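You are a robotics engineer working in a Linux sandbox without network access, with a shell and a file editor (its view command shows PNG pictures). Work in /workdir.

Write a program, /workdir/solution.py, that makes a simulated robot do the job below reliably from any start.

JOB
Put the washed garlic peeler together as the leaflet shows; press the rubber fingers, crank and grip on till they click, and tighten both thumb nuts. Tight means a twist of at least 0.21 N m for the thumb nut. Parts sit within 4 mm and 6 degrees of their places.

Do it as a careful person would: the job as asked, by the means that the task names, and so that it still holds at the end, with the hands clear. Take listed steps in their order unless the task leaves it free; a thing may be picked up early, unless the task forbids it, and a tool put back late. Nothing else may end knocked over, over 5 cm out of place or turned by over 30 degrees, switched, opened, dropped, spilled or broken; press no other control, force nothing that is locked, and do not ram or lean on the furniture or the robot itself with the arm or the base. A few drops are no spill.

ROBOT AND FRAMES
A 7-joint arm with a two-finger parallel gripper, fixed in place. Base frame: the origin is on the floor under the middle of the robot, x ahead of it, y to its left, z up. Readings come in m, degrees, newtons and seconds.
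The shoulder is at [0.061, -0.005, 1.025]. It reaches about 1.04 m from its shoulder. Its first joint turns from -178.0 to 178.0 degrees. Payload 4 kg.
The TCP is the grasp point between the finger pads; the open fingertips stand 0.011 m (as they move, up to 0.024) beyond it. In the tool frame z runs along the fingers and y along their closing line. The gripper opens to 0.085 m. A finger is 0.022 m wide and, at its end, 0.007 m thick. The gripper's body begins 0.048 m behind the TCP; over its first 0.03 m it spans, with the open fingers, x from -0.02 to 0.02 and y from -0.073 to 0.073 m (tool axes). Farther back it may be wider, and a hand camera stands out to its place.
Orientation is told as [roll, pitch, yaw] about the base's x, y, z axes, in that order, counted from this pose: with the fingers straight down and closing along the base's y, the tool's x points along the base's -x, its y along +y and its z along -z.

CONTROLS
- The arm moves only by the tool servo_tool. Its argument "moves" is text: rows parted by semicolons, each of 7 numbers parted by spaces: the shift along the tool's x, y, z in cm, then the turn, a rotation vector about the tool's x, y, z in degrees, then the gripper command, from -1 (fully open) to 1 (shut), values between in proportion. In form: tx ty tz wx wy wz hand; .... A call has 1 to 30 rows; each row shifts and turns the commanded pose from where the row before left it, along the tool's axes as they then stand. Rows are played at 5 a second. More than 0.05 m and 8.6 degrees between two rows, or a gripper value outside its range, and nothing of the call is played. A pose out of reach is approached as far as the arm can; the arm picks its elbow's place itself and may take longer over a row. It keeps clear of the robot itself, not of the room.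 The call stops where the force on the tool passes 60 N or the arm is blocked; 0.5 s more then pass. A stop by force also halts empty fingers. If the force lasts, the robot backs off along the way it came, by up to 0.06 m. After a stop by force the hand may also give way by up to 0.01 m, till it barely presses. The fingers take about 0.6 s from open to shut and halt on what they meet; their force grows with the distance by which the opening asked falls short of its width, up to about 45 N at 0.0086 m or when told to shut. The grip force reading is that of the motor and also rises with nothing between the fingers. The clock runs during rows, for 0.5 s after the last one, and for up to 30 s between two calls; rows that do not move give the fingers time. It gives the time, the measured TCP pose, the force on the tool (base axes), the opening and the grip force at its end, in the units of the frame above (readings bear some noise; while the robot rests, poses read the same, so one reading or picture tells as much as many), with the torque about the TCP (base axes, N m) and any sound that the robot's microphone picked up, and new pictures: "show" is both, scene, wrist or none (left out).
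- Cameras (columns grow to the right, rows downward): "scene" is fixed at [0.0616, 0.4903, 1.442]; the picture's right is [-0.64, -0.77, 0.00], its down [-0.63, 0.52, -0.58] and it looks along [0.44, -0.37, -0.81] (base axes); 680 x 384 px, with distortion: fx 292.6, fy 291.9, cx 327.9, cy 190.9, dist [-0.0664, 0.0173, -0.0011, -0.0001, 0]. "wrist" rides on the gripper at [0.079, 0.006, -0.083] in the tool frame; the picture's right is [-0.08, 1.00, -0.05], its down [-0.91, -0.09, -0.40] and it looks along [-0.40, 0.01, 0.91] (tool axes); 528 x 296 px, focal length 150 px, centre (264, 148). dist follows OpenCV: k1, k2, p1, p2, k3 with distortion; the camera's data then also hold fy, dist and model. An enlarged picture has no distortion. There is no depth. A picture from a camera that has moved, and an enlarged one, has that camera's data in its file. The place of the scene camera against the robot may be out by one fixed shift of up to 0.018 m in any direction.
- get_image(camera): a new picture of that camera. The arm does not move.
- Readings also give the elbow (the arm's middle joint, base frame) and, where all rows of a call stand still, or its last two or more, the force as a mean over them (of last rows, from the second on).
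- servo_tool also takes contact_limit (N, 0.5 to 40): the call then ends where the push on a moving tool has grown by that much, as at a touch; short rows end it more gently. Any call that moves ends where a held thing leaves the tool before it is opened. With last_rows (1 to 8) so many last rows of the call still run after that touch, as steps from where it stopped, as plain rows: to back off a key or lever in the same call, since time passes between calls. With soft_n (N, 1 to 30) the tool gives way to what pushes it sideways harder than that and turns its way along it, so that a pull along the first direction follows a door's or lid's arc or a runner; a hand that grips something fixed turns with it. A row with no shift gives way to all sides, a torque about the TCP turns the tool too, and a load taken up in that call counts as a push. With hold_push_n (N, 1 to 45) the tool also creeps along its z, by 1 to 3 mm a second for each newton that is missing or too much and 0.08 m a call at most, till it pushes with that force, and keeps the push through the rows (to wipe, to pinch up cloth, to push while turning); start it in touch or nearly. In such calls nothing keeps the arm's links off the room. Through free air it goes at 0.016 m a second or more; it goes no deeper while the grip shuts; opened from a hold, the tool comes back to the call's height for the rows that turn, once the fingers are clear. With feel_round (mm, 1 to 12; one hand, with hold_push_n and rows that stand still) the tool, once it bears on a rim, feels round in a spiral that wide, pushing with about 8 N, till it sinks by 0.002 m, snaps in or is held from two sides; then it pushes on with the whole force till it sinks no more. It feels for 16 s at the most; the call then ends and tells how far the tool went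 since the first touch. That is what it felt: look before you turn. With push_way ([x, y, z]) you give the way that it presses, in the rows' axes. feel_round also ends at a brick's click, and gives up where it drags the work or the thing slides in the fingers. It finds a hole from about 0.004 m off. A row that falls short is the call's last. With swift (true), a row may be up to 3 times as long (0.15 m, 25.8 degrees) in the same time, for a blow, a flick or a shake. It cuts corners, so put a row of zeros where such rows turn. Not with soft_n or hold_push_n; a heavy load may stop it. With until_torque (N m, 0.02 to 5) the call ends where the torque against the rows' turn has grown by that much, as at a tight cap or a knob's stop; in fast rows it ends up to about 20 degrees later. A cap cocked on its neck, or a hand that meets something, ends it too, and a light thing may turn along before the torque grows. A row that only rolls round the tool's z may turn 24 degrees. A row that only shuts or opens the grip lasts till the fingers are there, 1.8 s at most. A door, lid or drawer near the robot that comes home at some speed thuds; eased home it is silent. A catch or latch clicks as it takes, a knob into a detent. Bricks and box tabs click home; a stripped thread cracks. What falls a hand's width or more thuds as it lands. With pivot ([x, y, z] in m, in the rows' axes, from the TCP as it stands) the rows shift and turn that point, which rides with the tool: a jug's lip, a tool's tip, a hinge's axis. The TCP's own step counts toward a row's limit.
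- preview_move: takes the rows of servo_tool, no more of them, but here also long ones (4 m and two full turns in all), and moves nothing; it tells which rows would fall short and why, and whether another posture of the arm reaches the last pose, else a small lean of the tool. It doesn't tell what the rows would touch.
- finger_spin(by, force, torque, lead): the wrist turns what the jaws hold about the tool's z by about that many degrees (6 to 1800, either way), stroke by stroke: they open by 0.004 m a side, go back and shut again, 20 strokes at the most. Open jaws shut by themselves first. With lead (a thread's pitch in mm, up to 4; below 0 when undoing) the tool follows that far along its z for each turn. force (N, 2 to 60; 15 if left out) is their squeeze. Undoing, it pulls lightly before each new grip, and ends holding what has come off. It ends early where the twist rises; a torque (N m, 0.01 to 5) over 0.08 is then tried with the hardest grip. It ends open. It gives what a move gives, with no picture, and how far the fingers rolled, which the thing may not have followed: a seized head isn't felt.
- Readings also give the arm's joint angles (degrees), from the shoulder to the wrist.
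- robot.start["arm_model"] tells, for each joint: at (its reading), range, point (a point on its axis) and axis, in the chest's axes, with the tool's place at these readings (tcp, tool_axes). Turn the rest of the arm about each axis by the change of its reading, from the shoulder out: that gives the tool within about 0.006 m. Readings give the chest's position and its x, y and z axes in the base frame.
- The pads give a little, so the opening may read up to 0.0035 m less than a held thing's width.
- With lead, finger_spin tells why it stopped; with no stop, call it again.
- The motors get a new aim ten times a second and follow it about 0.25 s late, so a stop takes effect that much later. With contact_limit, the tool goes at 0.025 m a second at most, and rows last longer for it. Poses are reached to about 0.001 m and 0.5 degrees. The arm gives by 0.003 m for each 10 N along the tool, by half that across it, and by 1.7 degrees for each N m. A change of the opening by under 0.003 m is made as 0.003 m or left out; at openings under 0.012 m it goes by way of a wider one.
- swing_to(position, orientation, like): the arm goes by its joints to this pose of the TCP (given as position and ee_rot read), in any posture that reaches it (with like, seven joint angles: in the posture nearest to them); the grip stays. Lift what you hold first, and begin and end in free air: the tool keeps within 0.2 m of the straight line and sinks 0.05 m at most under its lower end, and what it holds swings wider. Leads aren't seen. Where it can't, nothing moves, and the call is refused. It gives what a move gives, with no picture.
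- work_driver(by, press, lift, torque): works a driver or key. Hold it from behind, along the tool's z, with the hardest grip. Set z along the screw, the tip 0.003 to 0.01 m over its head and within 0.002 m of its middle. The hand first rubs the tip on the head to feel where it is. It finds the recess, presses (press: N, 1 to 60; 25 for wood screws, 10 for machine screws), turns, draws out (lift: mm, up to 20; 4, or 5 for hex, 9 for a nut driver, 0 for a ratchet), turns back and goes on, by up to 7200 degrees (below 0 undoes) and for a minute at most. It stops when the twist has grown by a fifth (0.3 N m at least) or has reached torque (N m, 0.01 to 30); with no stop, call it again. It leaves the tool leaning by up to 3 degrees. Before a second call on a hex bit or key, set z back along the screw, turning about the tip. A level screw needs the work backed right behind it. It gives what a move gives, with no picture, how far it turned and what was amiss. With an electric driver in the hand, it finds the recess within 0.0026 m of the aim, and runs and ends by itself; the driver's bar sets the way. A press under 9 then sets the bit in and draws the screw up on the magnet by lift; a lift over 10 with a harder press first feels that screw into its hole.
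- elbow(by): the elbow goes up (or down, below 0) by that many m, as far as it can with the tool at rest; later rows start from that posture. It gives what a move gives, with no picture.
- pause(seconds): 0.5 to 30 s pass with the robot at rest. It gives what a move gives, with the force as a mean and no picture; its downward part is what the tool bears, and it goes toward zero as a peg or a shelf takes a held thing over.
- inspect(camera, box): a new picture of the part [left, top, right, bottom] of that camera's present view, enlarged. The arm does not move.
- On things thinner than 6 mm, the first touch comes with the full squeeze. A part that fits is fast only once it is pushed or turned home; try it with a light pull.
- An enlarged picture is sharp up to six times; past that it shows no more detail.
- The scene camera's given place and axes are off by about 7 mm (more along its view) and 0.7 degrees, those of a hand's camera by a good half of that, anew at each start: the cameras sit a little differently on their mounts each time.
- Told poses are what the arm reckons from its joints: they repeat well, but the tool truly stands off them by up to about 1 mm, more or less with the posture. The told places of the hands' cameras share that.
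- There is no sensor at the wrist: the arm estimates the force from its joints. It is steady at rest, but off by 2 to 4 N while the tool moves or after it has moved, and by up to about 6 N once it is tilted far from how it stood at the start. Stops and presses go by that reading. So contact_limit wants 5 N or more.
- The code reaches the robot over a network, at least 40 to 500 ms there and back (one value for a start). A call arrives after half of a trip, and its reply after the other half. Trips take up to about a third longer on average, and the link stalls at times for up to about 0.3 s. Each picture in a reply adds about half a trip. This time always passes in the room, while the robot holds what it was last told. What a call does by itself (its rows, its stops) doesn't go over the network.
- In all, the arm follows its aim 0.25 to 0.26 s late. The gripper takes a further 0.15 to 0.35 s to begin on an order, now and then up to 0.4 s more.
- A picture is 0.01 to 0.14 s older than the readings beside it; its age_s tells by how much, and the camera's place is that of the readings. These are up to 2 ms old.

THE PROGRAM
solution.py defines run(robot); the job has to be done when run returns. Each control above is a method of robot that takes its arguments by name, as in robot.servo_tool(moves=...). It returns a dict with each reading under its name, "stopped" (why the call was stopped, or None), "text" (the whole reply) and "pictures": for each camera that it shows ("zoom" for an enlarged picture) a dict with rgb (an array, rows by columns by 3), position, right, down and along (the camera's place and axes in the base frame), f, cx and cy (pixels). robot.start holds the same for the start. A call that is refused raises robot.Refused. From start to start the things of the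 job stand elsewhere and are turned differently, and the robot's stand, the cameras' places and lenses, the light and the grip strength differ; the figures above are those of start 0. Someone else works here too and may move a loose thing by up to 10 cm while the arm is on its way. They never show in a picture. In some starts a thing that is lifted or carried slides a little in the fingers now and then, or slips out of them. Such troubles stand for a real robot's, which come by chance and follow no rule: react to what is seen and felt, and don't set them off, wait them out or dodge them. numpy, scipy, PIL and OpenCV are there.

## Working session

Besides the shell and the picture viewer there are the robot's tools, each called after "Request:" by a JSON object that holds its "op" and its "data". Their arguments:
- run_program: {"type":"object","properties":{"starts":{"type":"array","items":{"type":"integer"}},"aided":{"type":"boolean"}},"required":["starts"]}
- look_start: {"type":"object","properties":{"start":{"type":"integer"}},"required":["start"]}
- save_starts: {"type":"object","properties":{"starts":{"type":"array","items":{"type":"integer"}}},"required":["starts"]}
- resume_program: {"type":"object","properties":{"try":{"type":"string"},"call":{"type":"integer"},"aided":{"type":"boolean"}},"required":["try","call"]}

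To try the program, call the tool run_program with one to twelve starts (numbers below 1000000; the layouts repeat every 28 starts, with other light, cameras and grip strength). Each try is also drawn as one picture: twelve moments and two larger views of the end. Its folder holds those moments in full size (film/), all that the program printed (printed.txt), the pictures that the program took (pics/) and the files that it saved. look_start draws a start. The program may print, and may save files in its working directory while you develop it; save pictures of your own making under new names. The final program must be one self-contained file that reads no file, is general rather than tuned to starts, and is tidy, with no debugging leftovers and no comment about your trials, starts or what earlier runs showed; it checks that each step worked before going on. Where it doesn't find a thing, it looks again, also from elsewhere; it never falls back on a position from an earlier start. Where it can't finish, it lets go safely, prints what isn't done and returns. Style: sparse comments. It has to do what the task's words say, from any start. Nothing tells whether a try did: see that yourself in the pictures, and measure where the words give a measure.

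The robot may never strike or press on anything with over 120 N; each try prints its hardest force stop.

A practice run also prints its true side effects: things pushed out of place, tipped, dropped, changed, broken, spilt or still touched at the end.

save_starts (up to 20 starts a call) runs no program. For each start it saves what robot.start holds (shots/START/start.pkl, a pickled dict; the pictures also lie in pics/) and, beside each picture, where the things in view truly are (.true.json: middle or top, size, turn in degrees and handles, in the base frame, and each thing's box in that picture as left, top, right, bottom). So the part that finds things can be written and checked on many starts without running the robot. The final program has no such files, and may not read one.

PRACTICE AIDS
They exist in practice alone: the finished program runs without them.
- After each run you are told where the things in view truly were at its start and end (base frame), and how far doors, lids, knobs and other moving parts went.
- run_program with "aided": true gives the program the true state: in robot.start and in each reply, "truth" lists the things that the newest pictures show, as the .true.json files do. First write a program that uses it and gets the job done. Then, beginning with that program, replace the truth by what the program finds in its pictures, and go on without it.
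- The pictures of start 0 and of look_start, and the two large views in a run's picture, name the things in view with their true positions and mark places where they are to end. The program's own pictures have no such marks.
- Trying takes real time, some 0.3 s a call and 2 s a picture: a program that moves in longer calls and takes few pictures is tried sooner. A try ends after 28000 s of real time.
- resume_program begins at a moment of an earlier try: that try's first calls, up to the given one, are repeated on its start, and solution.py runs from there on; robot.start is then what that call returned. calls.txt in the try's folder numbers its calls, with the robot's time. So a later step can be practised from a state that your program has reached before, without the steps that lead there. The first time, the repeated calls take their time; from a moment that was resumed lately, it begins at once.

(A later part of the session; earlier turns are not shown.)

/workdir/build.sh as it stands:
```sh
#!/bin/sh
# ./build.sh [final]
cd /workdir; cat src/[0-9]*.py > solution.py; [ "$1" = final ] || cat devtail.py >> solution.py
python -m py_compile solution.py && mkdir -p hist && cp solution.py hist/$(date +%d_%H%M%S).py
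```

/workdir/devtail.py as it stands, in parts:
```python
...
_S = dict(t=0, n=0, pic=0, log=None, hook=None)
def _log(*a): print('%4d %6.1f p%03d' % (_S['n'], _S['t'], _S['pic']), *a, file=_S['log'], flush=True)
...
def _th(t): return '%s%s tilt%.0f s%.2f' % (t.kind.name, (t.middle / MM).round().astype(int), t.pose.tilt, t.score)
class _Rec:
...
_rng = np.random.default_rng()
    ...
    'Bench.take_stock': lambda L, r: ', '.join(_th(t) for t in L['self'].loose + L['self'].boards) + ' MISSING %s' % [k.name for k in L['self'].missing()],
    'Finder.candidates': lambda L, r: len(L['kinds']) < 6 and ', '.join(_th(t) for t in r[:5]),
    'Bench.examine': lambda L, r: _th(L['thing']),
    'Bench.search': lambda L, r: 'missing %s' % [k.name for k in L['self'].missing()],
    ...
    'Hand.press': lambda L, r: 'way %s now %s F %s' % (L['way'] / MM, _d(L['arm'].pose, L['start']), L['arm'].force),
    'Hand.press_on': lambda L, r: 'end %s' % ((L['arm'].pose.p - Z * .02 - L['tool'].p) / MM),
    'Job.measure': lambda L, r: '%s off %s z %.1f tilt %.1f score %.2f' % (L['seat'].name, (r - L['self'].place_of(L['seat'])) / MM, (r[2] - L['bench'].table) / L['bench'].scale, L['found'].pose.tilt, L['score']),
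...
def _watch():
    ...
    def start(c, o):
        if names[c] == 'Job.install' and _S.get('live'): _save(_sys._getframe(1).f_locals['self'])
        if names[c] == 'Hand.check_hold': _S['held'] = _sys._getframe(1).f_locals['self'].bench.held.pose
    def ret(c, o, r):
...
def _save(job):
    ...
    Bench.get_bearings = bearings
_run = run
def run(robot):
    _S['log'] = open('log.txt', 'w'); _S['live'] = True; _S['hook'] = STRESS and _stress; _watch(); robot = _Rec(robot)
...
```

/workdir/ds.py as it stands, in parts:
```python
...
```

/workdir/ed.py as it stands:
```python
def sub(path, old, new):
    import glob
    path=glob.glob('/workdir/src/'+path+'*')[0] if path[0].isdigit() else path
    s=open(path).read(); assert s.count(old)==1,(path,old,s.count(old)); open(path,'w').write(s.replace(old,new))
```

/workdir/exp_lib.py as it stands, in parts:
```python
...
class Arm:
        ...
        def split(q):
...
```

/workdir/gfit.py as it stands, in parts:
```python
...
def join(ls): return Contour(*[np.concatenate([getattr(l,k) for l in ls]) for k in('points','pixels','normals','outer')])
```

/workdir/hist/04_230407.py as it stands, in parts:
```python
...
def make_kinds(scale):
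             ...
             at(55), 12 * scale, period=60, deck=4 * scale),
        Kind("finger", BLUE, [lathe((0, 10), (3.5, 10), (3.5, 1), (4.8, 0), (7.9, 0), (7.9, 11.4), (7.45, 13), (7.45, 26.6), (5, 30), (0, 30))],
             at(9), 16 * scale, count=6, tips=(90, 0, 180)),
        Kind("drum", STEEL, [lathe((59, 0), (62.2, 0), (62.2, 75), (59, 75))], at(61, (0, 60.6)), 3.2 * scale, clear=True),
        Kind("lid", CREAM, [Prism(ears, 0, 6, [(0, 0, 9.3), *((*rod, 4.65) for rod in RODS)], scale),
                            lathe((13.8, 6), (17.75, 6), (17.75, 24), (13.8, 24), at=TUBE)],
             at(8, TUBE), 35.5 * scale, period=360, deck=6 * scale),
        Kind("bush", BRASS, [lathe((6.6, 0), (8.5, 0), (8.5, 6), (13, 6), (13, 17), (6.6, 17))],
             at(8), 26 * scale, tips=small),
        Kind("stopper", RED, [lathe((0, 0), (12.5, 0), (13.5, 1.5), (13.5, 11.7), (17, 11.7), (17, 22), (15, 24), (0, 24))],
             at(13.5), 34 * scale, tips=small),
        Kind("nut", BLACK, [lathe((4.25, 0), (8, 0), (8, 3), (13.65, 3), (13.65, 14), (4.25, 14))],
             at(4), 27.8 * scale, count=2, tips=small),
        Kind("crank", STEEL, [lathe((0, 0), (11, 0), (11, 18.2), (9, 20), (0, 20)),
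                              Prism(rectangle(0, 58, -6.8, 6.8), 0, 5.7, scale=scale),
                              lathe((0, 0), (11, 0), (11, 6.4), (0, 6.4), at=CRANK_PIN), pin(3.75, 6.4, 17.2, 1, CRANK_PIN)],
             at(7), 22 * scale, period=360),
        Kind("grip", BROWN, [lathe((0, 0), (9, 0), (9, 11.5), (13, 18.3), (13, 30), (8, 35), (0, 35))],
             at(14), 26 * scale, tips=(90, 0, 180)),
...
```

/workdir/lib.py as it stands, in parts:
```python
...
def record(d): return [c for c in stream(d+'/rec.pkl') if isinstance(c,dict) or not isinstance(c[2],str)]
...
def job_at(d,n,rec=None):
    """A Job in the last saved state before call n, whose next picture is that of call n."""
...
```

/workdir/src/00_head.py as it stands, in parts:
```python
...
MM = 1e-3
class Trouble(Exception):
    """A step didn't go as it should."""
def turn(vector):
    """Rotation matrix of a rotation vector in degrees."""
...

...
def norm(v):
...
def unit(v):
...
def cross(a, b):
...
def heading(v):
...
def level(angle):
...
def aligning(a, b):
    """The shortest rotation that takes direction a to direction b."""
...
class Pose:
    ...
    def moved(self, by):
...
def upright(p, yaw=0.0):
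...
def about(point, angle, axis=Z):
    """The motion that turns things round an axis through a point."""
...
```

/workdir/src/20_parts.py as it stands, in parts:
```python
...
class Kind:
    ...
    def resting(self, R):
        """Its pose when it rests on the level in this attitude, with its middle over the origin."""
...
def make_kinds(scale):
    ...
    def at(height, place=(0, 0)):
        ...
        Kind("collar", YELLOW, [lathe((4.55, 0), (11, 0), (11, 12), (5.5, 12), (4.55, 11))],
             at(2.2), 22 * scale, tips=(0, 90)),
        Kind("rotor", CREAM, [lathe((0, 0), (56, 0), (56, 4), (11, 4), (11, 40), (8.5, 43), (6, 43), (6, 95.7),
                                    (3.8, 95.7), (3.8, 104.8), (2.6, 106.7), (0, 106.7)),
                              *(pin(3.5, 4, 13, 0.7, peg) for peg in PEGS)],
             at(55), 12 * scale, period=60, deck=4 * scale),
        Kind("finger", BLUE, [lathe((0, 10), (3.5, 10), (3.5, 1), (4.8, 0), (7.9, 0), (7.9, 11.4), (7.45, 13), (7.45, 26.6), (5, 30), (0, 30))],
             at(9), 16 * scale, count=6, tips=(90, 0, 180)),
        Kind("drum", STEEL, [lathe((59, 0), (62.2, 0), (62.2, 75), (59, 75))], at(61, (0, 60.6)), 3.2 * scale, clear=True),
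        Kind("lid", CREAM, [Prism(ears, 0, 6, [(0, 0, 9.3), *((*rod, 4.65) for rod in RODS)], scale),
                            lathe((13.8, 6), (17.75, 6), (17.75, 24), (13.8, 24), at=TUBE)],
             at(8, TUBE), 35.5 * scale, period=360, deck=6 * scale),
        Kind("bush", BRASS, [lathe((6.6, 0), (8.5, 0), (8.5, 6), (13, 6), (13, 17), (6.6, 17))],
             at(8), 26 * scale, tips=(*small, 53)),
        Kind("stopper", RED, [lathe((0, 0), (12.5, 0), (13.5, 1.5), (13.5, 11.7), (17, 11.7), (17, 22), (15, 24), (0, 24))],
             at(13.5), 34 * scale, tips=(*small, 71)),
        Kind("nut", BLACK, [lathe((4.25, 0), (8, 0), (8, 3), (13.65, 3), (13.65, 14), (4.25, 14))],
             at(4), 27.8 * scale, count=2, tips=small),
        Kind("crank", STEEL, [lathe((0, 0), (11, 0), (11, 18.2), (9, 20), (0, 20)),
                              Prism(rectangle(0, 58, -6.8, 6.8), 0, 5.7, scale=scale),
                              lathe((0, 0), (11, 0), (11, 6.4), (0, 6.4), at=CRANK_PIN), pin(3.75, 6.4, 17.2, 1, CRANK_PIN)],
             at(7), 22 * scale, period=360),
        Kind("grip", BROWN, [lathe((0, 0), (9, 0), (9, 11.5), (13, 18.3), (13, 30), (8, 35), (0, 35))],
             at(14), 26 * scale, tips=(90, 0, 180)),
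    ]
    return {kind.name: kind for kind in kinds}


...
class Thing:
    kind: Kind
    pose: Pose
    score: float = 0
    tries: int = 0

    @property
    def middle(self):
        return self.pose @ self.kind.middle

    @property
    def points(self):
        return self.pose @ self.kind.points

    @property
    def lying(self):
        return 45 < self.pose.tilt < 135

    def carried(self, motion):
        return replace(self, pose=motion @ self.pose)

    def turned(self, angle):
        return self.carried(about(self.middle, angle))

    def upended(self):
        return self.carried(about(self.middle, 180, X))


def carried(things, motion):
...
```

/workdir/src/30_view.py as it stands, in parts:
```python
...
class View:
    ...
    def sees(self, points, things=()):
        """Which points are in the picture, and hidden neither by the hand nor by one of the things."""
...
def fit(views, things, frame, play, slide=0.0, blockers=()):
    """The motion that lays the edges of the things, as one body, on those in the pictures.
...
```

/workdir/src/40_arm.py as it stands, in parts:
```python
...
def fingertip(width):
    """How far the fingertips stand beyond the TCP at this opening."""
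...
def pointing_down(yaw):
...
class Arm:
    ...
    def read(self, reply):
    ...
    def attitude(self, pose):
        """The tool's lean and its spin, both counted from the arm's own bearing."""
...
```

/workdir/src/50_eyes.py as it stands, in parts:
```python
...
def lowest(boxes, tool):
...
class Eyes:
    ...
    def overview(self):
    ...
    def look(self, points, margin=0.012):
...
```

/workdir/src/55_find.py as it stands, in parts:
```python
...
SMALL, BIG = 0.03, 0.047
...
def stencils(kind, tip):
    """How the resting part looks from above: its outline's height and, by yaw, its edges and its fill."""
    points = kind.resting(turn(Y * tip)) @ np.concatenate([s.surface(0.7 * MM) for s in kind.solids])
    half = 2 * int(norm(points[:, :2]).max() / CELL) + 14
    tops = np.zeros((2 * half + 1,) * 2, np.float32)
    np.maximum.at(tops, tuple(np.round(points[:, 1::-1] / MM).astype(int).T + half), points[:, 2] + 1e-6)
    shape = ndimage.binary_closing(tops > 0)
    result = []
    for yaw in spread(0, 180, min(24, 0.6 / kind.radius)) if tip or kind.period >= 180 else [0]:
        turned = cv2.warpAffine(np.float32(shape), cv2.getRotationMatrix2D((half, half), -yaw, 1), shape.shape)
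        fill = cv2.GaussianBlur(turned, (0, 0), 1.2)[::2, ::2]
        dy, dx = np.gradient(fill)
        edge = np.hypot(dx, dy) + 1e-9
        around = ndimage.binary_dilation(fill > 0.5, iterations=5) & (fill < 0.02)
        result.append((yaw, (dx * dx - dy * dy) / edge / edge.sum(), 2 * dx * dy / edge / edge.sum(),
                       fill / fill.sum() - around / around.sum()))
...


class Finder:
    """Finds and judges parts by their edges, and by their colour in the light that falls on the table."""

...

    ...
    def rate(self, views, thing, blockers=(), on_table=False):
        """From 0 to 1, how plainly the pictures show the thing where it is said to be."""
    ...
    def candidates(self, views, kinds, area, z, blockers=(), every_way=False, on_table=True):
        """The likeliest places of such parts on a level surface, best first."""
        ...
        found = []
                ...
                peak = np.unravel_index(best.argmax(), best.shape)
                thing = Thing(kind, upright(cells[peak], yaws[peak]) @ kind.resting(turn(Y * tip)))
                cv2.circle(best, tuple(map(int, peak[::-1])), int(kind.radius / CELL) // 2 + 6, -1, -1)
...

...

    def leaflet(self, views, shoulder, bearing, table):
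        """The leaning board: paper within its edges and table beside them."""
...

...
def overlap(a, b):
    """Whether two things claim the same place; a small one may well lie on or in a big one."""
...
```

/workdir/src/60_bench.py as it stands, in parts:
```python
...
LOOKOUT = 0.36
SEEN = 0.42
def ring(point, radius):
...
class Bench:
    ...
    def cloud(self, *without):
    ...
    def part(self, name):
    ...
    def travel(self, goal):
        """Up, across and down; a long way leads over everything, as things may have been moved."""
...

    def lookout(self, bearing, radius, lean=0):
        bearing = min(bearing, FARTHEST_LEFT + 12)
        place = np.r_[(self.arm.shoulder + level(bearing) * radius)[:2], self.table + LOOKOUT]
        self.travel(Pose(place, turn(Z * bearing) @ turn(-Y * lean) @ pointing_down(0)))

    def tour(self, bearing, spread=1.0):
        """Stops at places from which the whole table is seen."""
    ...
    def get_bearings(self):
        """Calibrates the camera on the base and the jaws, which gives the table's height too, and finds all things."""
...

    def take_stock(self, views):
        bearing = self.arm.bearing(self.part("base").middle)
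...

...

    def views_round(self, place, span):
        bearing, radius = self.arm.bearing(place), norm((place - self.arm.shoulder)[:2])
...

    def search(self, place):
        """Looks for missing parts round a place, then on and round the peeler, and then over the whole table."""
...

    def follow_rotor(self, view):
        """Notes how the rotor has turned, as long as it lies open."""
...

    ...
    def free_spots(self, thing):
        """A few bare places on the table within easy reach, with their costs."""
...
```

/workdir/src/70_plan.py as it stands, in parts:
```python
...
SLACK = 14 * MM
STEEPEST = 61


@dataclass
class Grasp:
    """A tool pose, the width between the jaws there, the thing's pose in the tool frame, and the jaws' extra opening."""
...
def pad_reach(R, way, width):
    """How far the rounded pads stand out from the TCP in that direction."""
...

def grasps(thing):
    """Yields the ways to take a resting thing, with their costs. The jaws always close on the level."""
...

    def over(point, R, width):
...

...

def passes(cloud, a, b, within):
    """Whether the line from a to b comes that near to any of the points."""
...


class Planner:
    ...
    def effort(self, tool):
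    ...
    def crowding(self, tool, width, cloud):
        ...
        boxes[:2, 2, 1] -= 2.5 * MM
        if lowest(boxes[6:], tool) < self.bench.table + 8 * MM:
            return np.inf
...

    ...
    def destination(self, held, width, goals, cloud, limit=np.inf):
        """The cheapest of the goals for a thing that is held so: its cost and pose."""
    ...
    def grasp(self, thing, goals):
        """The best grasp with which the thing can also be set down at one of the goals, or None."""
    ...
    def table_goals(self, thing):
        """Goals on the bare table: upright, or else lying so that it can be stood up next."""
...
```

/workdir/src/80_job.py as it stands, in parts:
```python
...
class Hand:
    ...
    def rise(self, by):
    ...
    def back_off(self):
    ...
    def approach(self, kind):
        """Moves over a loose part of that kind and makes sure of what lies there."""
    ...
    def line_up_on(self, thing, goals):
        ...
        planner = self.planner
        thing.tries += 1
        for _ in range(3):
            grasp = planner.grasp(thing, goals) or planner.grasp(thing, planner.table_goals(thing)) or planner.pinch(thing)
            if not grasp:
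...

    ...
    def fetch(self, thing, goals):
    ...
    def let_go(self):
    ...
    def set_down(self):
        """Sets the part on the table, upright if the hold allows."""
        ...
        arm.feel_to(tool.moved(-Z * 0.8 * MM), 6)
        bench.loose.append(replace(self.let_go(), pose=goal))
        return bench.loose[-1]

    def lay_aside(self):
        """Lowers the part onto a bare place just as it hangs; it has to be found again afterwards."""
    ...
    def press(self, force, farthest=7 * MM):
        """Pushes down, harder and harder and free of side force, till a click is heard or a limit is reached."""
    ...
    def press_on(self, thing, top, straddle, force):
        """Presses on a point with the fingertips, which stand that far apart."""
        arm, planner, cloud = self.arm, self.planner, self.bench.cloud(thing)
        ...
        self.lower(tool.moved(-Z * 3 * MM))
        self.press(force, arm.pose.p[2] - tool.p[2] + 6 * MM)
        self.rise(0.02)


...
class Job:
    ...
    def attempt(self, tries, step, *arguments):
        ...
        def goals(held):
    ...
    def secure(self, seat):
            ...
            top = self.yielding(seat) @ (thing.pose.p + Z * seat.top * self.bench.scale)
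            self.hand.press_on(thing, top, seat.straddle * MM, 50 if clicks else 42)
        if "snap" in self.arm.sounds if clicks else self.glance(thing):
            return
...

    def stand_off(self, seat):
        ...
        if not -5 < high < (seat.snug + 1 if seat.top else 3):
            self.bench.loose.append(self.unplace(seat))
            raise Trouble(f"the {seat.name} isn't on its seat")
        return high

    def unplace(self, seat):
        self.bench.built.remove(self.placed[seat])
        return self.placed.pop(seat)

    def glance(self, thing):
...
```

```bash
cd /workdir && export OMP_NUM_THREADS=1 && cp -r src src_before_scrutiny && cat > e1.py <<'E'
from ed import sub
import re
# ---- parts
sub('20', "at(7), 22 * scale, period=360),", "at(7), 22 * scale, period=360, tips=small),")
sub('20', "3.2 * scale, clear=True),", "3.2 * scale,\n             tips=(0, 90), clear=True),")
sub('20', "at(8), 26 * scale, tips=(*small, 53)),", "at(8), 26 * scale, tips=small),")
sub('20', "at(13.5), 34 * scale, tips=(*small, 71)),", "at(13.5), 34 * scale, tips=small),")
sub('20', "    tries: int = 0\n", "    tries: int = 0\n    sure: bool = False\n")
# ---- finder
sub('55', "points = kind.resting(turn(Y * tip))", "points = kind.resting(turn(X * tip))")
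sub('55', "@ kind.resting(turn(Y * tip)))", "@ kind.resting(turn(X * tip)))")
sub('55', '''class Finder:
''', '''def attitudes(thing):
    """Yields poses round the thing's middle that cover the ways in which it may have come to rest."""
    kind = thing.kind
    for tilt in range(0, max(30, *kind.tips) + 1, 30):
        count = 2 * round(6 * np.sin(np.radians(tilt))) or 1
        for side, half in product(np.linspace(0, 360, count, endpoint=False), range(1 + (kind.period == 360))):
            R = turn(Z * (thing.pose.yaw + 180 * half)) @ turn(level(side) * tilt)
            if not kind.period or R[:, 0] @ level(thing.pose.yaw + 180 * half) > 0.8:
                yield Pose(thing.middle - R @ kind.middle, R)


class Finder:
''')
sub('55', '''    def leaflet(self, views''', '''    def resolve(self, views, thing, blockers):
        """Fits a thing that may lie any way up, and on anything, to pictures from several sides."""
        def fitted(start, slide):
            result = start.carried(fit(views, [start], upright(start.middle), [15, 15, 25, 20, 20, 20], slide, blockers))
            return replace(result, score=self.rate(views, result, blockers))

        found = sorted((fitted(replace(thing, pose=pose), 0.02) for pose in attitudes(thing)), key=lambda t: -t.score)
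        return max((fitted(rough, 0.1 * MM) for rough in found[:6]), key=lambda t: t.score)

    def leaflet(self, views''')
# ---- bench
s=open('src/60_bench.py').read()
a=s.index("    def take_stock(");b=s.index("    def views_round(")
s=s[:a]+'''    def whole_table(self):
        bearings = self.arm.bearing(self.part("base").middle) + np.arange(-70, 71, 10)
        return np.concatenate([self.arm.shoulder + level(bearings) * radius for radius in (0.15, 0.97)])

    def take_stock(self, views):
        leaflet = self.finder.leaflet(views, self.arm.shoulder, self.arm.bearing(self.part("base").middle), self.table)
        self.boards, self.loose = [leaflet] * int(leaflet.score > 0.5), []
        self.collect(views, self.whole_table(), every_way=False)
        for thing in self.loose:
            thing.sure = True
        self.collect(views, self.whole_table())

    def suspects(self, views, area, least, every_way=True, decks=()):
        """Yields what may be missing parts on that area of the table or on the decks, the likeliest first."""
        def worth(thing):
            return thing.score - 0.25 * sum(t.kind is thing.kind and overlap(t, thing) for t in self.mistakes)

        missing, found = self.missing(), []
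        raised = [(ring(t.middle, t.kind.radius), t.pose.p[2] + t.kind.deck) for t in decks if t.kind.deck]
        for area, z in [(area, self.table), *raised] if missing else ():
            found += self.finder.candidates(views, missing, area, z, self.others(), every_way, on_table=z == self.table)
        while found and worth(thing := max(found, key=worth)) > least:
            found = [t for t in found if not (t.kind is thing.kind and overlap(t, thing))]
            taken = self.loose + [t for t in self.built if t.kind.radius < SMALL and t.middle[2] > thing.points[:, 2].min()]
            if thing.kind in self.missing() and not any(overlap(thing, t) for t in taken):
                yield thing

    def collect(self, views, area, every_way=True):
        for thing in self.suspects(views, area, SEEN, every_way):
            self.loose.append(thing)

    def forget_moved(self, views, things):
        for thing in things:
            others = self.others(thing)
            good = [view for view in views if view.sees(thing.points[::9], others).mean() > 0.7]
            if good and self.finder.rate(good, thing, others) < 0.3:
                self.loose.remove(thing)

    def review(self, place):
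        """Checks from where the hand is that things round a place still lie there; finds those that were moved."""
        views = [self.eyes.look(ring(place, 0.17))]
        self.forget_moved(views, [thing for thing in self.loose if norm(thing.middle - place) < 0.17 + thing.kind.radius])
        self.collect(views, ring(place, 0.25))

'''+s[b:]
a=s.index("    def search(");b=s.index("    def follow_rotor(")
s=s[:a]+'''    def hunting_grounds(self, place):
        """Yields pictures and their area: round a place, then on and round the peeler, then of the whole table."""
        base = self.part("base").middle
        if norm((place - base)[:2]) > 0.15:
            yield self.views_round(place, 0.2), ring(place, 0.3)
        views = self.views_round(base, 0.17)
        self.follow_rotor(views[0])
        yield views, ring(base, 0.3)
        for spread in 1.3, 0.7:
            yield [self.eyes.overview() for _ in self.tour(self.arm.bearing(base), spread)], self.whole_table()

    def search(self, place):
        for views, area in self.hunting_grounds(place):
            self.forget_moved(views, list(self.loose))
            limit = len(self.mistakes) + 2
            for thing in self.suspects(views, area, SEEN / 2, decks=self.loose + self.built):
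                if self.scrutinise(thing):
                    self.loose.append(thing)
                if len(self.mistakes) >= limit:
                    break
            if not self.missing():
                return

    def scrutinise(self, thing):
        """Looks at a thing from three sides to see just how it lies; tells whether it is there at all."""
        arm, views, others = self.arm, [], self.others(thing)
        bearing, radius = arm.bearing(thing.middle), norm((thing.middle - arm.shoulder)[:2])
        for back, side in (0.05, -0.17), (0.22, 0), (0.05, 0.17):
            offset = level(bearing) * (radius - back) + level(bearing + 90) * side
            self.lookout(heading(offset), np.clip(norm(offset), 0.3, 0.7), 15 * (norm(offset) > 0.45), 0.21)
            views.append(self.eyes.look(thing.points, 0.03))
        found = self.finder.resolve(views, thing, others)
        twin = any(other.kind is thing.kind and norm(other.middle - found.middle) < 0.01 for other in others)
        if found.score < SEEN or twin or found.points[:, 2].min() < self.table - 4 * MM:
            self.mistakes.append(thing)
            return False
        thing.pose, thing.score, thing.sure = found.pose, found.score, True
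        return True

'''+s[b:]
open('src/60_bench.py','w').write(s)
sub('60', "def lookout(self, bearing, radius, lean=0):", "def lookout(self, bearing, radius, lean=0, height=LOOKOUT):")
sub('60', "level(bearing) * radius)[:2], self.table + LOOKOUT]", "level(bearing) * radius)[:2], self.table + height]")
# ---- grasps
s=open('src/70_plan.py').read()
a=s.index("def grasps(");b=s.index("def passes(")
s=s[:a]+'''def pads_over(point, R, width):
    """The tool pose that centres the pads' ends over a point and lets them reach just down to it."""
    p = point - R[:, 2] * (fingertip(width) - 7 * MM)
    return Pose(np.r_[p[:2], point[2] + pad_reach(R, -Z, width)], R)


def foot_of(thing):
    return np.r_[thing.middle[:2], thing.points[:, 2].min() + 1.5 * MM]


def lying_grasps(thing):
    """Across its axis and clear of its lower end, or else from end to end. The jaws straighten a long thing."""
    kind, foot, flat = thing.kind, foot_of(thing), abs(thing.pose.tilt - 90) < 10
    twists = (0, 15, -15) if kind.height > kind.width else (0,)
    for (pitch, cost), twist, quarter in product(PITCHES.items(), twists, range(0, 4, 1 if flat and not kind.period else 2)):
        pose = thing.turned(twist).pose
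        handle, along = pose @ kind.handle, level(heading(pose.axis))
        R = pointing_down(heading(along) + 90 * quarter) @ turn(Y * pitch)
        width = kind.height if quarter % 2 else kind.width
        tool = pads_over(np.r_[(foot if quarter % 2 else handle)[:2], max(foot[2], handle[2] - (4 + 5 * flat) * MM)], R, width)
        if quarter % 2 == 0:
            tool = tool.moved(along * ((handle - tool.p) @ pose.axis + pad_reach(R, -pose.axis, width)) / (along @ pose.axis))
        yield cost / 2 + abs(twist) / 6 + quarter % 2 * 2, Grasp(tool, width, tool.inv @ pose)


def standing_grasps(thing):
    """From all round, leaning as the thing does. An overturned crank is taken by its ends, so that it can be rolled over."""
    kind, overturned = thing.kind, thing.pose.tilt > 90
    slant = Pose(thing.middle, aligning(-Z if overturned else Z, thing.pose.axis)) @ upright(-thing.middle)
    thing = thing.carried(slant.inv)
    pose, foot = thing.pose, foot_of(thing)
    width, yaws = (np.ptp(kind.points[:, 0]), (90, 270)) if overturned and kind.period else (kind.width, range(0, 360, 15))
    for (pitch, cost), yaw in product(PITCHES.items(), yaws):
        R = pointing_down(pose.yaw * bool(kind.period) + yaw) @ turn(Y * pitch)
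        points = [foot if overturned else pose @ kind.handle]
        if kind.name == "drum":
            points = [pose.p + Z * kind.handle[2] + R[:, 1] * kind.handle[1] * side for side in (1, -1)]
        for point in points * (abs(pitch) <= 45):
            tool = pads_over(point, R, width)
            x, y, _ = tool.inv @ thing.middle if kind.period == 360 else (0, 0, 0)
            yield cost + (abs(y) + max(x, 0) / 2) / 0.025, Grasp(slant @ tool, width, tool.inv @ pose)


def grasps(thing):
    """Yields the ways to take a resting thing, with their costs."""
    return lying_grasps(thing) if thing.lying else standing_grasps(thing)


'''+s[b:]
s=s.replace("STEEPEST = 61\n","STEEPEST = 61\nPITCHES = {pitch: max(pitch / 30, -pitch / 20) for pitch in (0, 15, -15, 30, -30, 38, -38, 45, -45, 52, -52, 60, -60)}\n")
s=s.replace("if lowest(boxes[6:], tool) < self.bench.table + 8 * MM:","if min(lowest(boxes[:6], tool) + MM, lowest(boxes[6:], tool) - 8 * MM) < self.bench.table:")
open('src/70_plan.py','w').write(s)
# ---- hand
sub('80', '''        thing.tries += 1
        for _ in range(3):
''', '''        if not (thing.sure and not thing.tries or self.bench.scrutinise(thing)):
            self.bench.loose.remove(thing)
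            raise Trouble(f"the {thing.kind.name} isn't where it was seen")
        thing.tries += 1
        for _ in range(3):
''')
sub('80', "replace(self.let_go(), pose=goal))", "replace(self.let_go(), pose=goal, sure=goal.tilt < 5))")
E
python e1.py; sed -n '/def line_up_on/,/def check_hold/p' src/80_job.py | head -30
```

```text
    def line_up_on(self, thing, goals):
        """Chooses a grasp and brings the open jaws over it, as a close look corrects it."""
        planner = self.planner
        if not (thing.sure and not thing.tries or self.bench.scrutinise(thing)):
            self.bench.loose.remove(thing)
            raise Trouble(f"the {thing.kind.name} isn't where it was seen")
        thing.tries += 1
        for _ in range(3):
            grasp = planner.grasp(thing, goals) or planner.grasp(thing, planner.table_goals(thing)) or planner.pinch(thing)
            if not grasp:
                self.make_room(thing)
                continue
            self.arm.opening, before = grasp.width + grasp.slack, replace(thing)
            clear = thing.points[:, 2].max() + 0.015 - lowest(hand_boxes(grasp.width)[:2], grasp.tool)
            self.hover(grasp.tool, clear)
            self.bench.examine(thing)
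            motion = thing.pose @ before.pose.inv
            if norm(thing.middle - before.middle) < 5 * MM and norm(turn_of(motion.R)) < 10:
                self.arm.go((motion @ grasp.tool).moved(Z * (clear - 0.01)))
                return replace(grasp, tool=motion @ grasp.tool)
        raise Trouble(f"the pictures of the {thing.kind.name} don't agree")

    def make_room(self, thing):
        """Moves a big loose part away from a small one that it hems in."""
        near = [t for t in self.bench.loose if t.kind.radius > BIG and norm(t.points - thing.middle).min() < 0.07]
        if thing.kind.radius > BIG or not near:
            self.bench.loose.remove(thing)
            raise Trouble(f"the {thing.kind.name} lies where it can't be taken")
        self.fetch(near[0], self.planner.table_goals(near[0]))
        self.set_down()
```

```bash
cd /workdir && export OMP_NUM_THREADS=1 && cat > e1.py <<'E'
from ed import sub
sub('60', "        thing.pose, thing.score, thing.sure = found.pose, found.score, True\n        return True\n", '''        thing.pose, thing.score, thing.sure = self.squared(found), found.score, True
        return True

    def squared(self, thing):
        """Its pose, rounded to one of its usual attitudes and to the table's height where it is near them."""
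        off = min((tip - thing.pose.tilt for tip in thing.kind.tips), key=abs)
        if abs(np.radians(off)) * thing.kind.radius < 1.8 * MM:
            thing = thing.carried(about(thing.middle, off, unit(cross(Z, thing.pose.axis))))
        gap = thing.points[:, 2].min() - self.table
        return thing.pose.moved(-Z * gap * (gap < 2.5 * MM))
''')
sub('80', '''        """Presses on a point with the fingertips, which stand that far apart."""''', '''        """Presses on a point with the fingertips, which stand that far apart; tells how many mm too high they end."""''')
sub('80', '''        self.press(force, arm.pose.p[2] - tool.p[2] + 6 * MM)
        self.rise(0.02)
''', '''        if arm.pose.p[2] - tool.p[2] < 11 * MM:
            self.press(force, arm.pose.p[2] - tool.p[2] + 6 * MM)
        high = (arm.pose.p[2] - tool.p[2]) / MM
        self.rise(0.02)
        return high
''')
sub('80', '''            self.hand.press_on(thing, top, seat.straddle * MM, 50 if clicks else 42)
''', '''            if self.hand.press_on(thing, top, seat.straddle * MM, 50 if clicks else 42) > 4.5:
                self.reject(seat, "can't be pressed home")
''')
sub('80', '''            self.bench.loose.append(self.unplace(seat))
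            raise Trouble(f"the {seat.name} isn't on its seat")
''', '''            self.reject(seat, "isn't on its seat")
''')
sub('80', '''    def unplace(self, seat):
        self.bench.built.remove(self.placed[seat])
        return self.placed.pop(seat)
''', '''    def reject(self, seat, reason):
        """Counts a placed part as loose again."""
        thing = self.placed.pop(seat)
        self.bench.built.remove(thing)
        self.bench.loose.append(thing)
        raise Trouble(f"the {seat.name} {reason}")
''')
sub('80', '''            self.unplace(seat)
            raise Trouble(f"the {seat.name} isn't seen in its place")
''', '''            self.reject(seat, "isn't seen in its place")
''')
sub('80', '''            bench.loose.append(self.unplace(seat))
            raise Trouble(f"the {seat.name} stands beside its place")
''', '''            self.reject(seat, "stands beside its place")
''')
sub('devtail.py', "'Hand.press_on': lambda L, r: 'end %s' % ((L['arm'].pose.p - Z * .02 - L['tool'].p) / MM),", """'Hand.press_on': lambda L, r: 'end [ %.1f]' % r,
    'Bench.scrutinise': lambda L, r: '%s %s %s' % (r, _th(L['found']), _sample(L)),""")
sub('devtail.py', "'Bench.examine': lambda L, r: _th(L['thing']),", "'Bench.examine': lambda L, r: _th(L['thing']) + (_true(L['self'], L['thing'])[1] if _S.get('drill') else ''),")
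sub('devtail.py', "len(L['kinds']) < 6 and ', '.join(_th(t) for t in r[:5])", "len(L['kinds']) < 6 and ', '.join(_th(t) for t in r[:3] if t.score > .2)")
sub('devtail.py', "_W = {\n", '''def _true(b, t):
    if 'truth' not in b.robot.start: return None, ''
    T = [u for u in b.robot.r.get_image(camera='wrist').get('truth') or [] if u['name'].endswith(t.kind.name)]
    u = min(T, key=lambda u: norm(u['centre'] - t.middle), default=None)
    return u, u and ' TRUE %s tilt %s' % (((u['centre'] - t.middle) / MM).round().astype(int), u.get('tilt')) or ''
def _pack(t): return t.kind.name, t.pose.p, t.pose.R, t.kind.points[:, 0].max() * 2
def _sample(L):
    b = L['self']; u, text = _true(b, L['found'])
    with open('samples.pkl', 'ab') as f:
        _pickle.dump(dict(n=_S['n'], thing=_S['thing'], others=[_pack(t) for t in L['others']], found=_pack(L['found']), score=L['found'].score, truth=u), f)
    return text
_W = {
''')
sub('devtail.py', "        if names[c] == 'Hand.check_hold':", "        if names[c] == 'Bench.scrutinise': _S['thing'] = _pack(_sys._getframe(1).f_locals['thing'])\n        if names[c] == 'Hand.check_hold':")
sub('devtail.py', "_run = run\n", '''def drill(robot):
    """Drops each part on the way to the base, finds it and stands it up again."""
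    job = Job(robot); b, hand, arm = job.bench, job.hand, job.arm; _S['hook'] = None
    b.get_bearings(); _save(job)
    def stand(kind, near):
        thing = None
        for _ in range(4):
            if not b.held:
                if not thing and kind in b.missing(): b.search(hand.last_place)
                thing = thing or (min((t for t in b.loose if t.kind is kind), key=lambda t: id(t) in near) if kind.count > 1 and kind not in b.missing() else hand.approach(kind))
                hand.fetch(thing, hand.planner.table_goals(thing))
            thing = hand.set_down()
            if thing and thing.pose.tilt < 5: return thing
        raise Trouble('not stood up')
    for name in 'stopper bush nut finger collar grip crank rotor pan lid drum crank bush stopper'.split():
        kind = b.kinds[name]; _S['drill'] = False
        try:
            thing = hand.approach(kind); goals = hand.planner.table_goals(thing); hand.fetch(thing, goals)
            _S['drop'] = int(_rng.integers(2, 10)), arm.width
            base = b.part('base').middle
            try: b.travel(Pose(base + Z * .13, pointing_down(arm.bearing(base)))); b.lookout(arm.bearing(base), .4, 0, .2)
            except Trouble: hand.back_off()
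            _S['drill'] = True; near = [id(t) for t in b.loose]; keep = list(b.loose)
            t = job.attempt(2, stand, kind, near); _log('DRILL OK', name, _true(b, t)[1])
        except Trouble as e:
            _log('DRILL FAILED', name, e); _S['drop'] = None
            try:
                if b.held: hand.lay_aside()
                if kind in b.missing() and kind.count == 1:
                    b.lookout(arm.bearing(arm.pose.p), .4); t = Thing(kind, upright(arm.pose.p)); u = _true(b, t)[0]
                    if u: t.pose = upright(u['centre'] - kind.middle, u['yaw']); b.scrutinise(t); b.loose.append(t)
            except Trouble: hand.back_off()
            while kind in b.missing(): kind.count -= 1
DRILL = 1
_run = drill if DRILL else run
''')
E
python e1.py; ./build.sh; cat > t_res.py <<'E'
from lib import *
d='runs/027_start176';rec=record(d);job=job_at(d,49,rec);b=job.bench
for k in b.kinds.values():
    t=Thing(k,upright([.5,0,b.table],30)); print(k.name,len(list(attitudes(t))),end='; ')
pl=job.hand.planner
for name,R in [('pan',turn(X*8)),('crank',turn(X*90)),('crank',turn(X*-90)),('crank',turn(X*180)),('stopper',turn(X*61)),('bush',turn(X*53)),('bush',turn(X*180)),('nut',turn(X*25)),('finger',turn(X*90)),('grip',turn(X*90)),('drum',turn(X*20))]:
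    k=b.kinds[name];t=Thing(k,upright([.45,.3,b.table],40)@k.resting(R));t0=time.time();g=pl.grasp(t,pl.table_goals(t))
    if g: c,goal=pl.destination(Thing(k,g.hold),g.width,pl.table_goals(t),b.cloud())
    print(name,round(t.pose.tilt),g and (b.arm.attitude(g.tool).round(),g.width,round(goal.tilt),c),'%.1f'%(time.time()-t0))
E
python t_res.py
```

```text
base 7; pan 7; collar 29; rotor 7; finger 46; drum 29; lid 14; bush 46; stopper 46; nut 46; crank 40; grip 46; pan 8 (array([  8.,   0.,   0., -37.]), np.float64(0.017096013355406413), 0, np.float64(1.7973025571173045)) 0.3
crank 90 (array([45.,  4.,  0., 95.]), np.float64(0.020895127434385614), 0, np.float64(2.3903860518183757)) 0.3
crank 90 (array([-60.,   0.,   0., -90.]), np.float64(0.020895127434385614), 0, np.float64(1.8348304962628197)) 0.3
crank 180 None 0.1
stopper 61 (array([45.,  4.,  0., 95.]), np.float64(0.03229246967132322), 0, np.float64(1.3461753032783697)) 0.3
bush 53 (array([38.,  3.,  0., 94.]), np.float64(0.024694241513364818), 0, np.float64(1.2206702174236157)) 0.3
bush 180 None 0.7
nut 25 (array([25.,  2.,  0., 54.]), np.float64(0.02640384284890546), 0, np.float64(1.1828460087304566)) 0.2
finger 90 (array([45.,  4.,  0., 95.]), np.float64(0.01519645631591681), 0, np.float64(1.9321325285244746)) 0.3
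grip 90 (array([45.,  4.,  0., 95.]), np.float64(0.024694241513364818), 0, np.float64(2.110180653025159)) 0.4
drum 20 (array([ 20.,   3.,   0., -30.]), np.float64(0.003039291263183362), 0, np.float64(1.6728404067767035)) 0.4
```

```bash
cd /workdir && export OMP_NUM_THREADS=1 && cat > t_res2.py <<'E'
from lib import *
d='runs/027_start176';rec=record(d);job=job_at(d,49,rec);b=job.bench
pl=job.hand.planner
for name in 'bush','crank','nut','stopper','finger','grip':
  for P in [.45,.3],[.3,-.3],[.7,-.5]:
    k=b.kinds[name];t=Thing(k,upright([*P,b.table],40)@k.resting(turn(X*180)));goals=pl.table_goals(t)
    G=[(c,g) for c,g in grasps(t) if next(goals(Thing(k,g.hold)),None)]
    E=[(c,g) for c,g in G if np.isfinite(pl.effort(g.tool))];C=[(c,g) for c,g in E if np.isfinite(pl.crowding(g.tool,g.width+SLACK,b.cloud()))]
    D=[pl.destination(Thing(k,g.hold),g.width,goals,b.cloud())[0] for c,g in C]
    print(name,P,len(G),len(E),len(C),np.isfinite(D).sum(),bool(pl.grasp(t,goals)))
E
python t_res2.py
```

```text
bush [0.45, 0.3] 144 118 118 0 False
bush [0.3, -0.3] 144 102 92 0 False
bush [0.7, -0.5] 144 42 0 0 False
crank [0.45, 0.3] 12 12 10 0 False
crank [0.3, -0.3] 12 3 2 0 False
crank [0.7, -0.5] 12 3 0 0 False
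nut [0.45, 0.3] 144 118 118 0 False
nut [0.3, -0.3] 144 102 92 0 False
nut [0.7, -0.5] 144 42 0 0 False
stopper [0.45, 0.3] 144 118 118 0 False
stopper [0.3, -0.3] 144 102 92 0 False
stopper [0.7, -0.5] 144 42 0 0 False
finger [0.45, 0.3] 144 118 118 0 False
finger [0.3, -0.3] 144 102 92 0 False
finger [0.7, -0.5] 144 42 0 0 False
grip [0.45, 0.3] 144 118 118 0 False
grip [0.3, -0.3] 144 102 92 0 False
grip [0.7, -0.5] 144 42 0 0 False
```

```bash
cd /workdir && export OMP_NUM_THREADS=1 && cat > t_res2.py <<'E'
from lib import *
d='runs/027_start176';rec=record(d);job=job_at(d,49,rec);b=job.bench
pl=job.hand.planner
k=b.kinds['bush'];t=Thing(k,upright([.45,.3,b.table],40)@k.resting(turn(X*180)));goals=pl.table_goals(t)
print(b.free_spots(t))
G=[(c,g) for c,g in grasps(t) if next(goals(Thing(k,g.hold)),None)]
for c,g in G[::24]:
    print(c,g.hold.axis,[( '%.1f'%pl.effort(goal@g.hold.inv),'%.1f'%pl.crowding(goal@g.hold.inv,g.width,b.cloud()),b.arm.attitude(goal@g.hold.inv).round()) for c,goal,_ in list(goals(Thing(k,g.hold)))[:3]])
E
python t_res2.py
```

```text
[(np.float64(1.1088491915210208), array([0.46, 0.12, 0.75])), (np.float64(1.217183951065601), array([0.51, 0.02, 0.75])), (np.float64(1.3008883205561383), array([0.6 , 0.02, 0.75])), (np.float64(1.4225414436432902), array([0.63, 0.11, 0.75]))]
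1.0 [-0.5   0.    0.87] [('inf', 'inf', array([-18., -57.,   0., 162.])), ('inf', 'inf', array([   3.,  -60.,    0., -177.])), ('inf', 'inf', array([  24.,  -55.,    0., -156.]))]
1.5 [0.5  0.   0.87] [('inf', 'inf', array([-18., -57.,   0., -18.])), ('inf', 'inf', array([  3., -60.,   0.,   3.])), ('inf', 'inf', array([ 24., -55.,   0.,  24.]))]
1.2666666666666666 [-0.62  0.    0.79] [('inf', 'inf', array([-16., -49.,   0., 162.])), ('inf', 'inf', array([   3.,  -52.,    0., -177.])), ('inf', 'inf', array([  21.,  -48.,    0., -156.]))]
1.9 [0.62 0.   0.79] [('inf', 'inf', array([-16., -49.,   0., -18.])), ('inf', 'inf', array([  3., -52.,   0.,   3.])), ('inf', 'inf', array([ 21., -48.,   0.,  24.]))]
1.5 [-0.71  0.    0.71] [('inf', 'inf', array([-14., -43.,   0., 162.])), ('inf', 'inf', array([   2.,  -45.,    0., -177.])), ('inf', 'inf', array([  18.,  -41.,    0., -156.]))]
2.25 [0.71 0.   0.71] [('inf', 'inf', array([-14., -43.,   0., -18.])), ('inf', 'inf', array([  2., -45.,   0.,   3.])), ('inf', 'inf', array([ 18., -41.,   0.,  24.]))]
```

```bash
cd /workdir && export OMP_NUM_THREADS=1 && cat > e1.py <<'E'
from ed import sub
sub('70', '''            tool = Pose(spot + Z * 0.02, pointing_down(yaw + 180) @ turn(Y * 52))
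            lying.append((2 * cost + 7 + self.effort(tool) + self.crowding(tool, thing.kind.width + SLACK, cloud), spot, yaw))
''', '''            giving, taking = (Pose(spot + Z * 0.025, pointing_down(yaw + half) @ turn(Y * 45)) for half in (0, 180))
            if np.isfinite(self.effort(giving)):
                lying.append((2 * cost + 7 + self.effort(taking) + self.crowding(taking, thing.kind.width + SLACK, cloud), spot, yaw))
''')
E
python e1.py; python t_res.py | grep 180; cat > t_res2.py <<'E'
from lib import *
d='runs/027_start176';rec=record(d);job=job_at(d,49,rec);b=job.bench
pl=job.hand.planner
for name in 'bush','crank','nut','stopper','finger','grip':
  for P in [.45,.3],[.3,-.3]:
    k=b.kinds[name];t=Thing(k,upright([*P,b.table],40)@k.resting(turn(X*180)));out=[]
    while t.pose.tilt>5 and len(out)<4:
        goals=pl.table_goals(t);g=pl.grasp(t,goals)
        if not g: out.append(None);break
        c,goal=pl.destination(Thing(k,g.hold),g.width,goals,b.cloud());t=Thing(k,goal);out.append((round(goal.tilt),round(c)))
    print(name,out,end='; ')
E
python t_res2.py
```

```text
crank 180 (array([-38.,  -1.,   0.,  92.]), np.float64(0.07598228157958406), 90, np.float64(11.460059174473809)) 0.3
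bush 180 (array([ 42., -16.,   0.,  69.]), np.float64(0.024694241513364818), 90, np.float64(10.635604044864907)) 1.0
grip 90 (array([45.,  4.,  0., 95.]), np.float64(0.024694241513364818), 0, np.float64(2.110180653025159)) 0.5
bush [(90, 11), (0, 1)]; bush [(90, 11), (0, 1)]; crank [(90, 11), (0, 1)]; crank [(90, 13), (0, 1)]; nut [(90, 10), (0, 1)]; nut [(90, 11), (0, 1)]; stopper [(90, 10), (0, 1)]; stopper [(90, 11), (0, 1)]; finger [None]; finger [None]; grip [(90, 11), (0, 1)]; grip [(90, 11), (0, 1)]; 
```

```bash
cd /workdir && export OMP_NUM_THREADS=1 && cat > e1.py <<'E'
from ed import sub
sub('70', '''                lying.append((2 * cost + 7 + self.effort(taking) + self.crowding(taking, thing.kind.width + SLACK, cloud), spot, yaw))
''', '''                cost = 2 * cost + 7 + self.effort(taking) + self.crowding(taking, thing.kind.width + SLACK, cloud)
                lying.append((cost, spot + Z * max(0, 11 * MM - thing.kind.width / 2), yaw))
''')
E
python e1.py; python t_res2.py; ./build.sh
```

```text
bush [(90, 11), (0, 1)]; bush [(90, 11), (0, 1)]; crank [(90, 11), (0, 1)]; crank [(90, 13), (0, 1)]; nut [(90, 10), (0, 1)]; nut [(90, 11), (0, 1)]; stopper [(90, 10), (0, 1)]; stopper [(90, 11), (0, 1)]; finger [(90, 11), (0, 1)]; finger [(90, 11), (0, 2)]; grip [(90, 11), (0, 1)]; grip [(90, 11), (0, 1)]; 
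```

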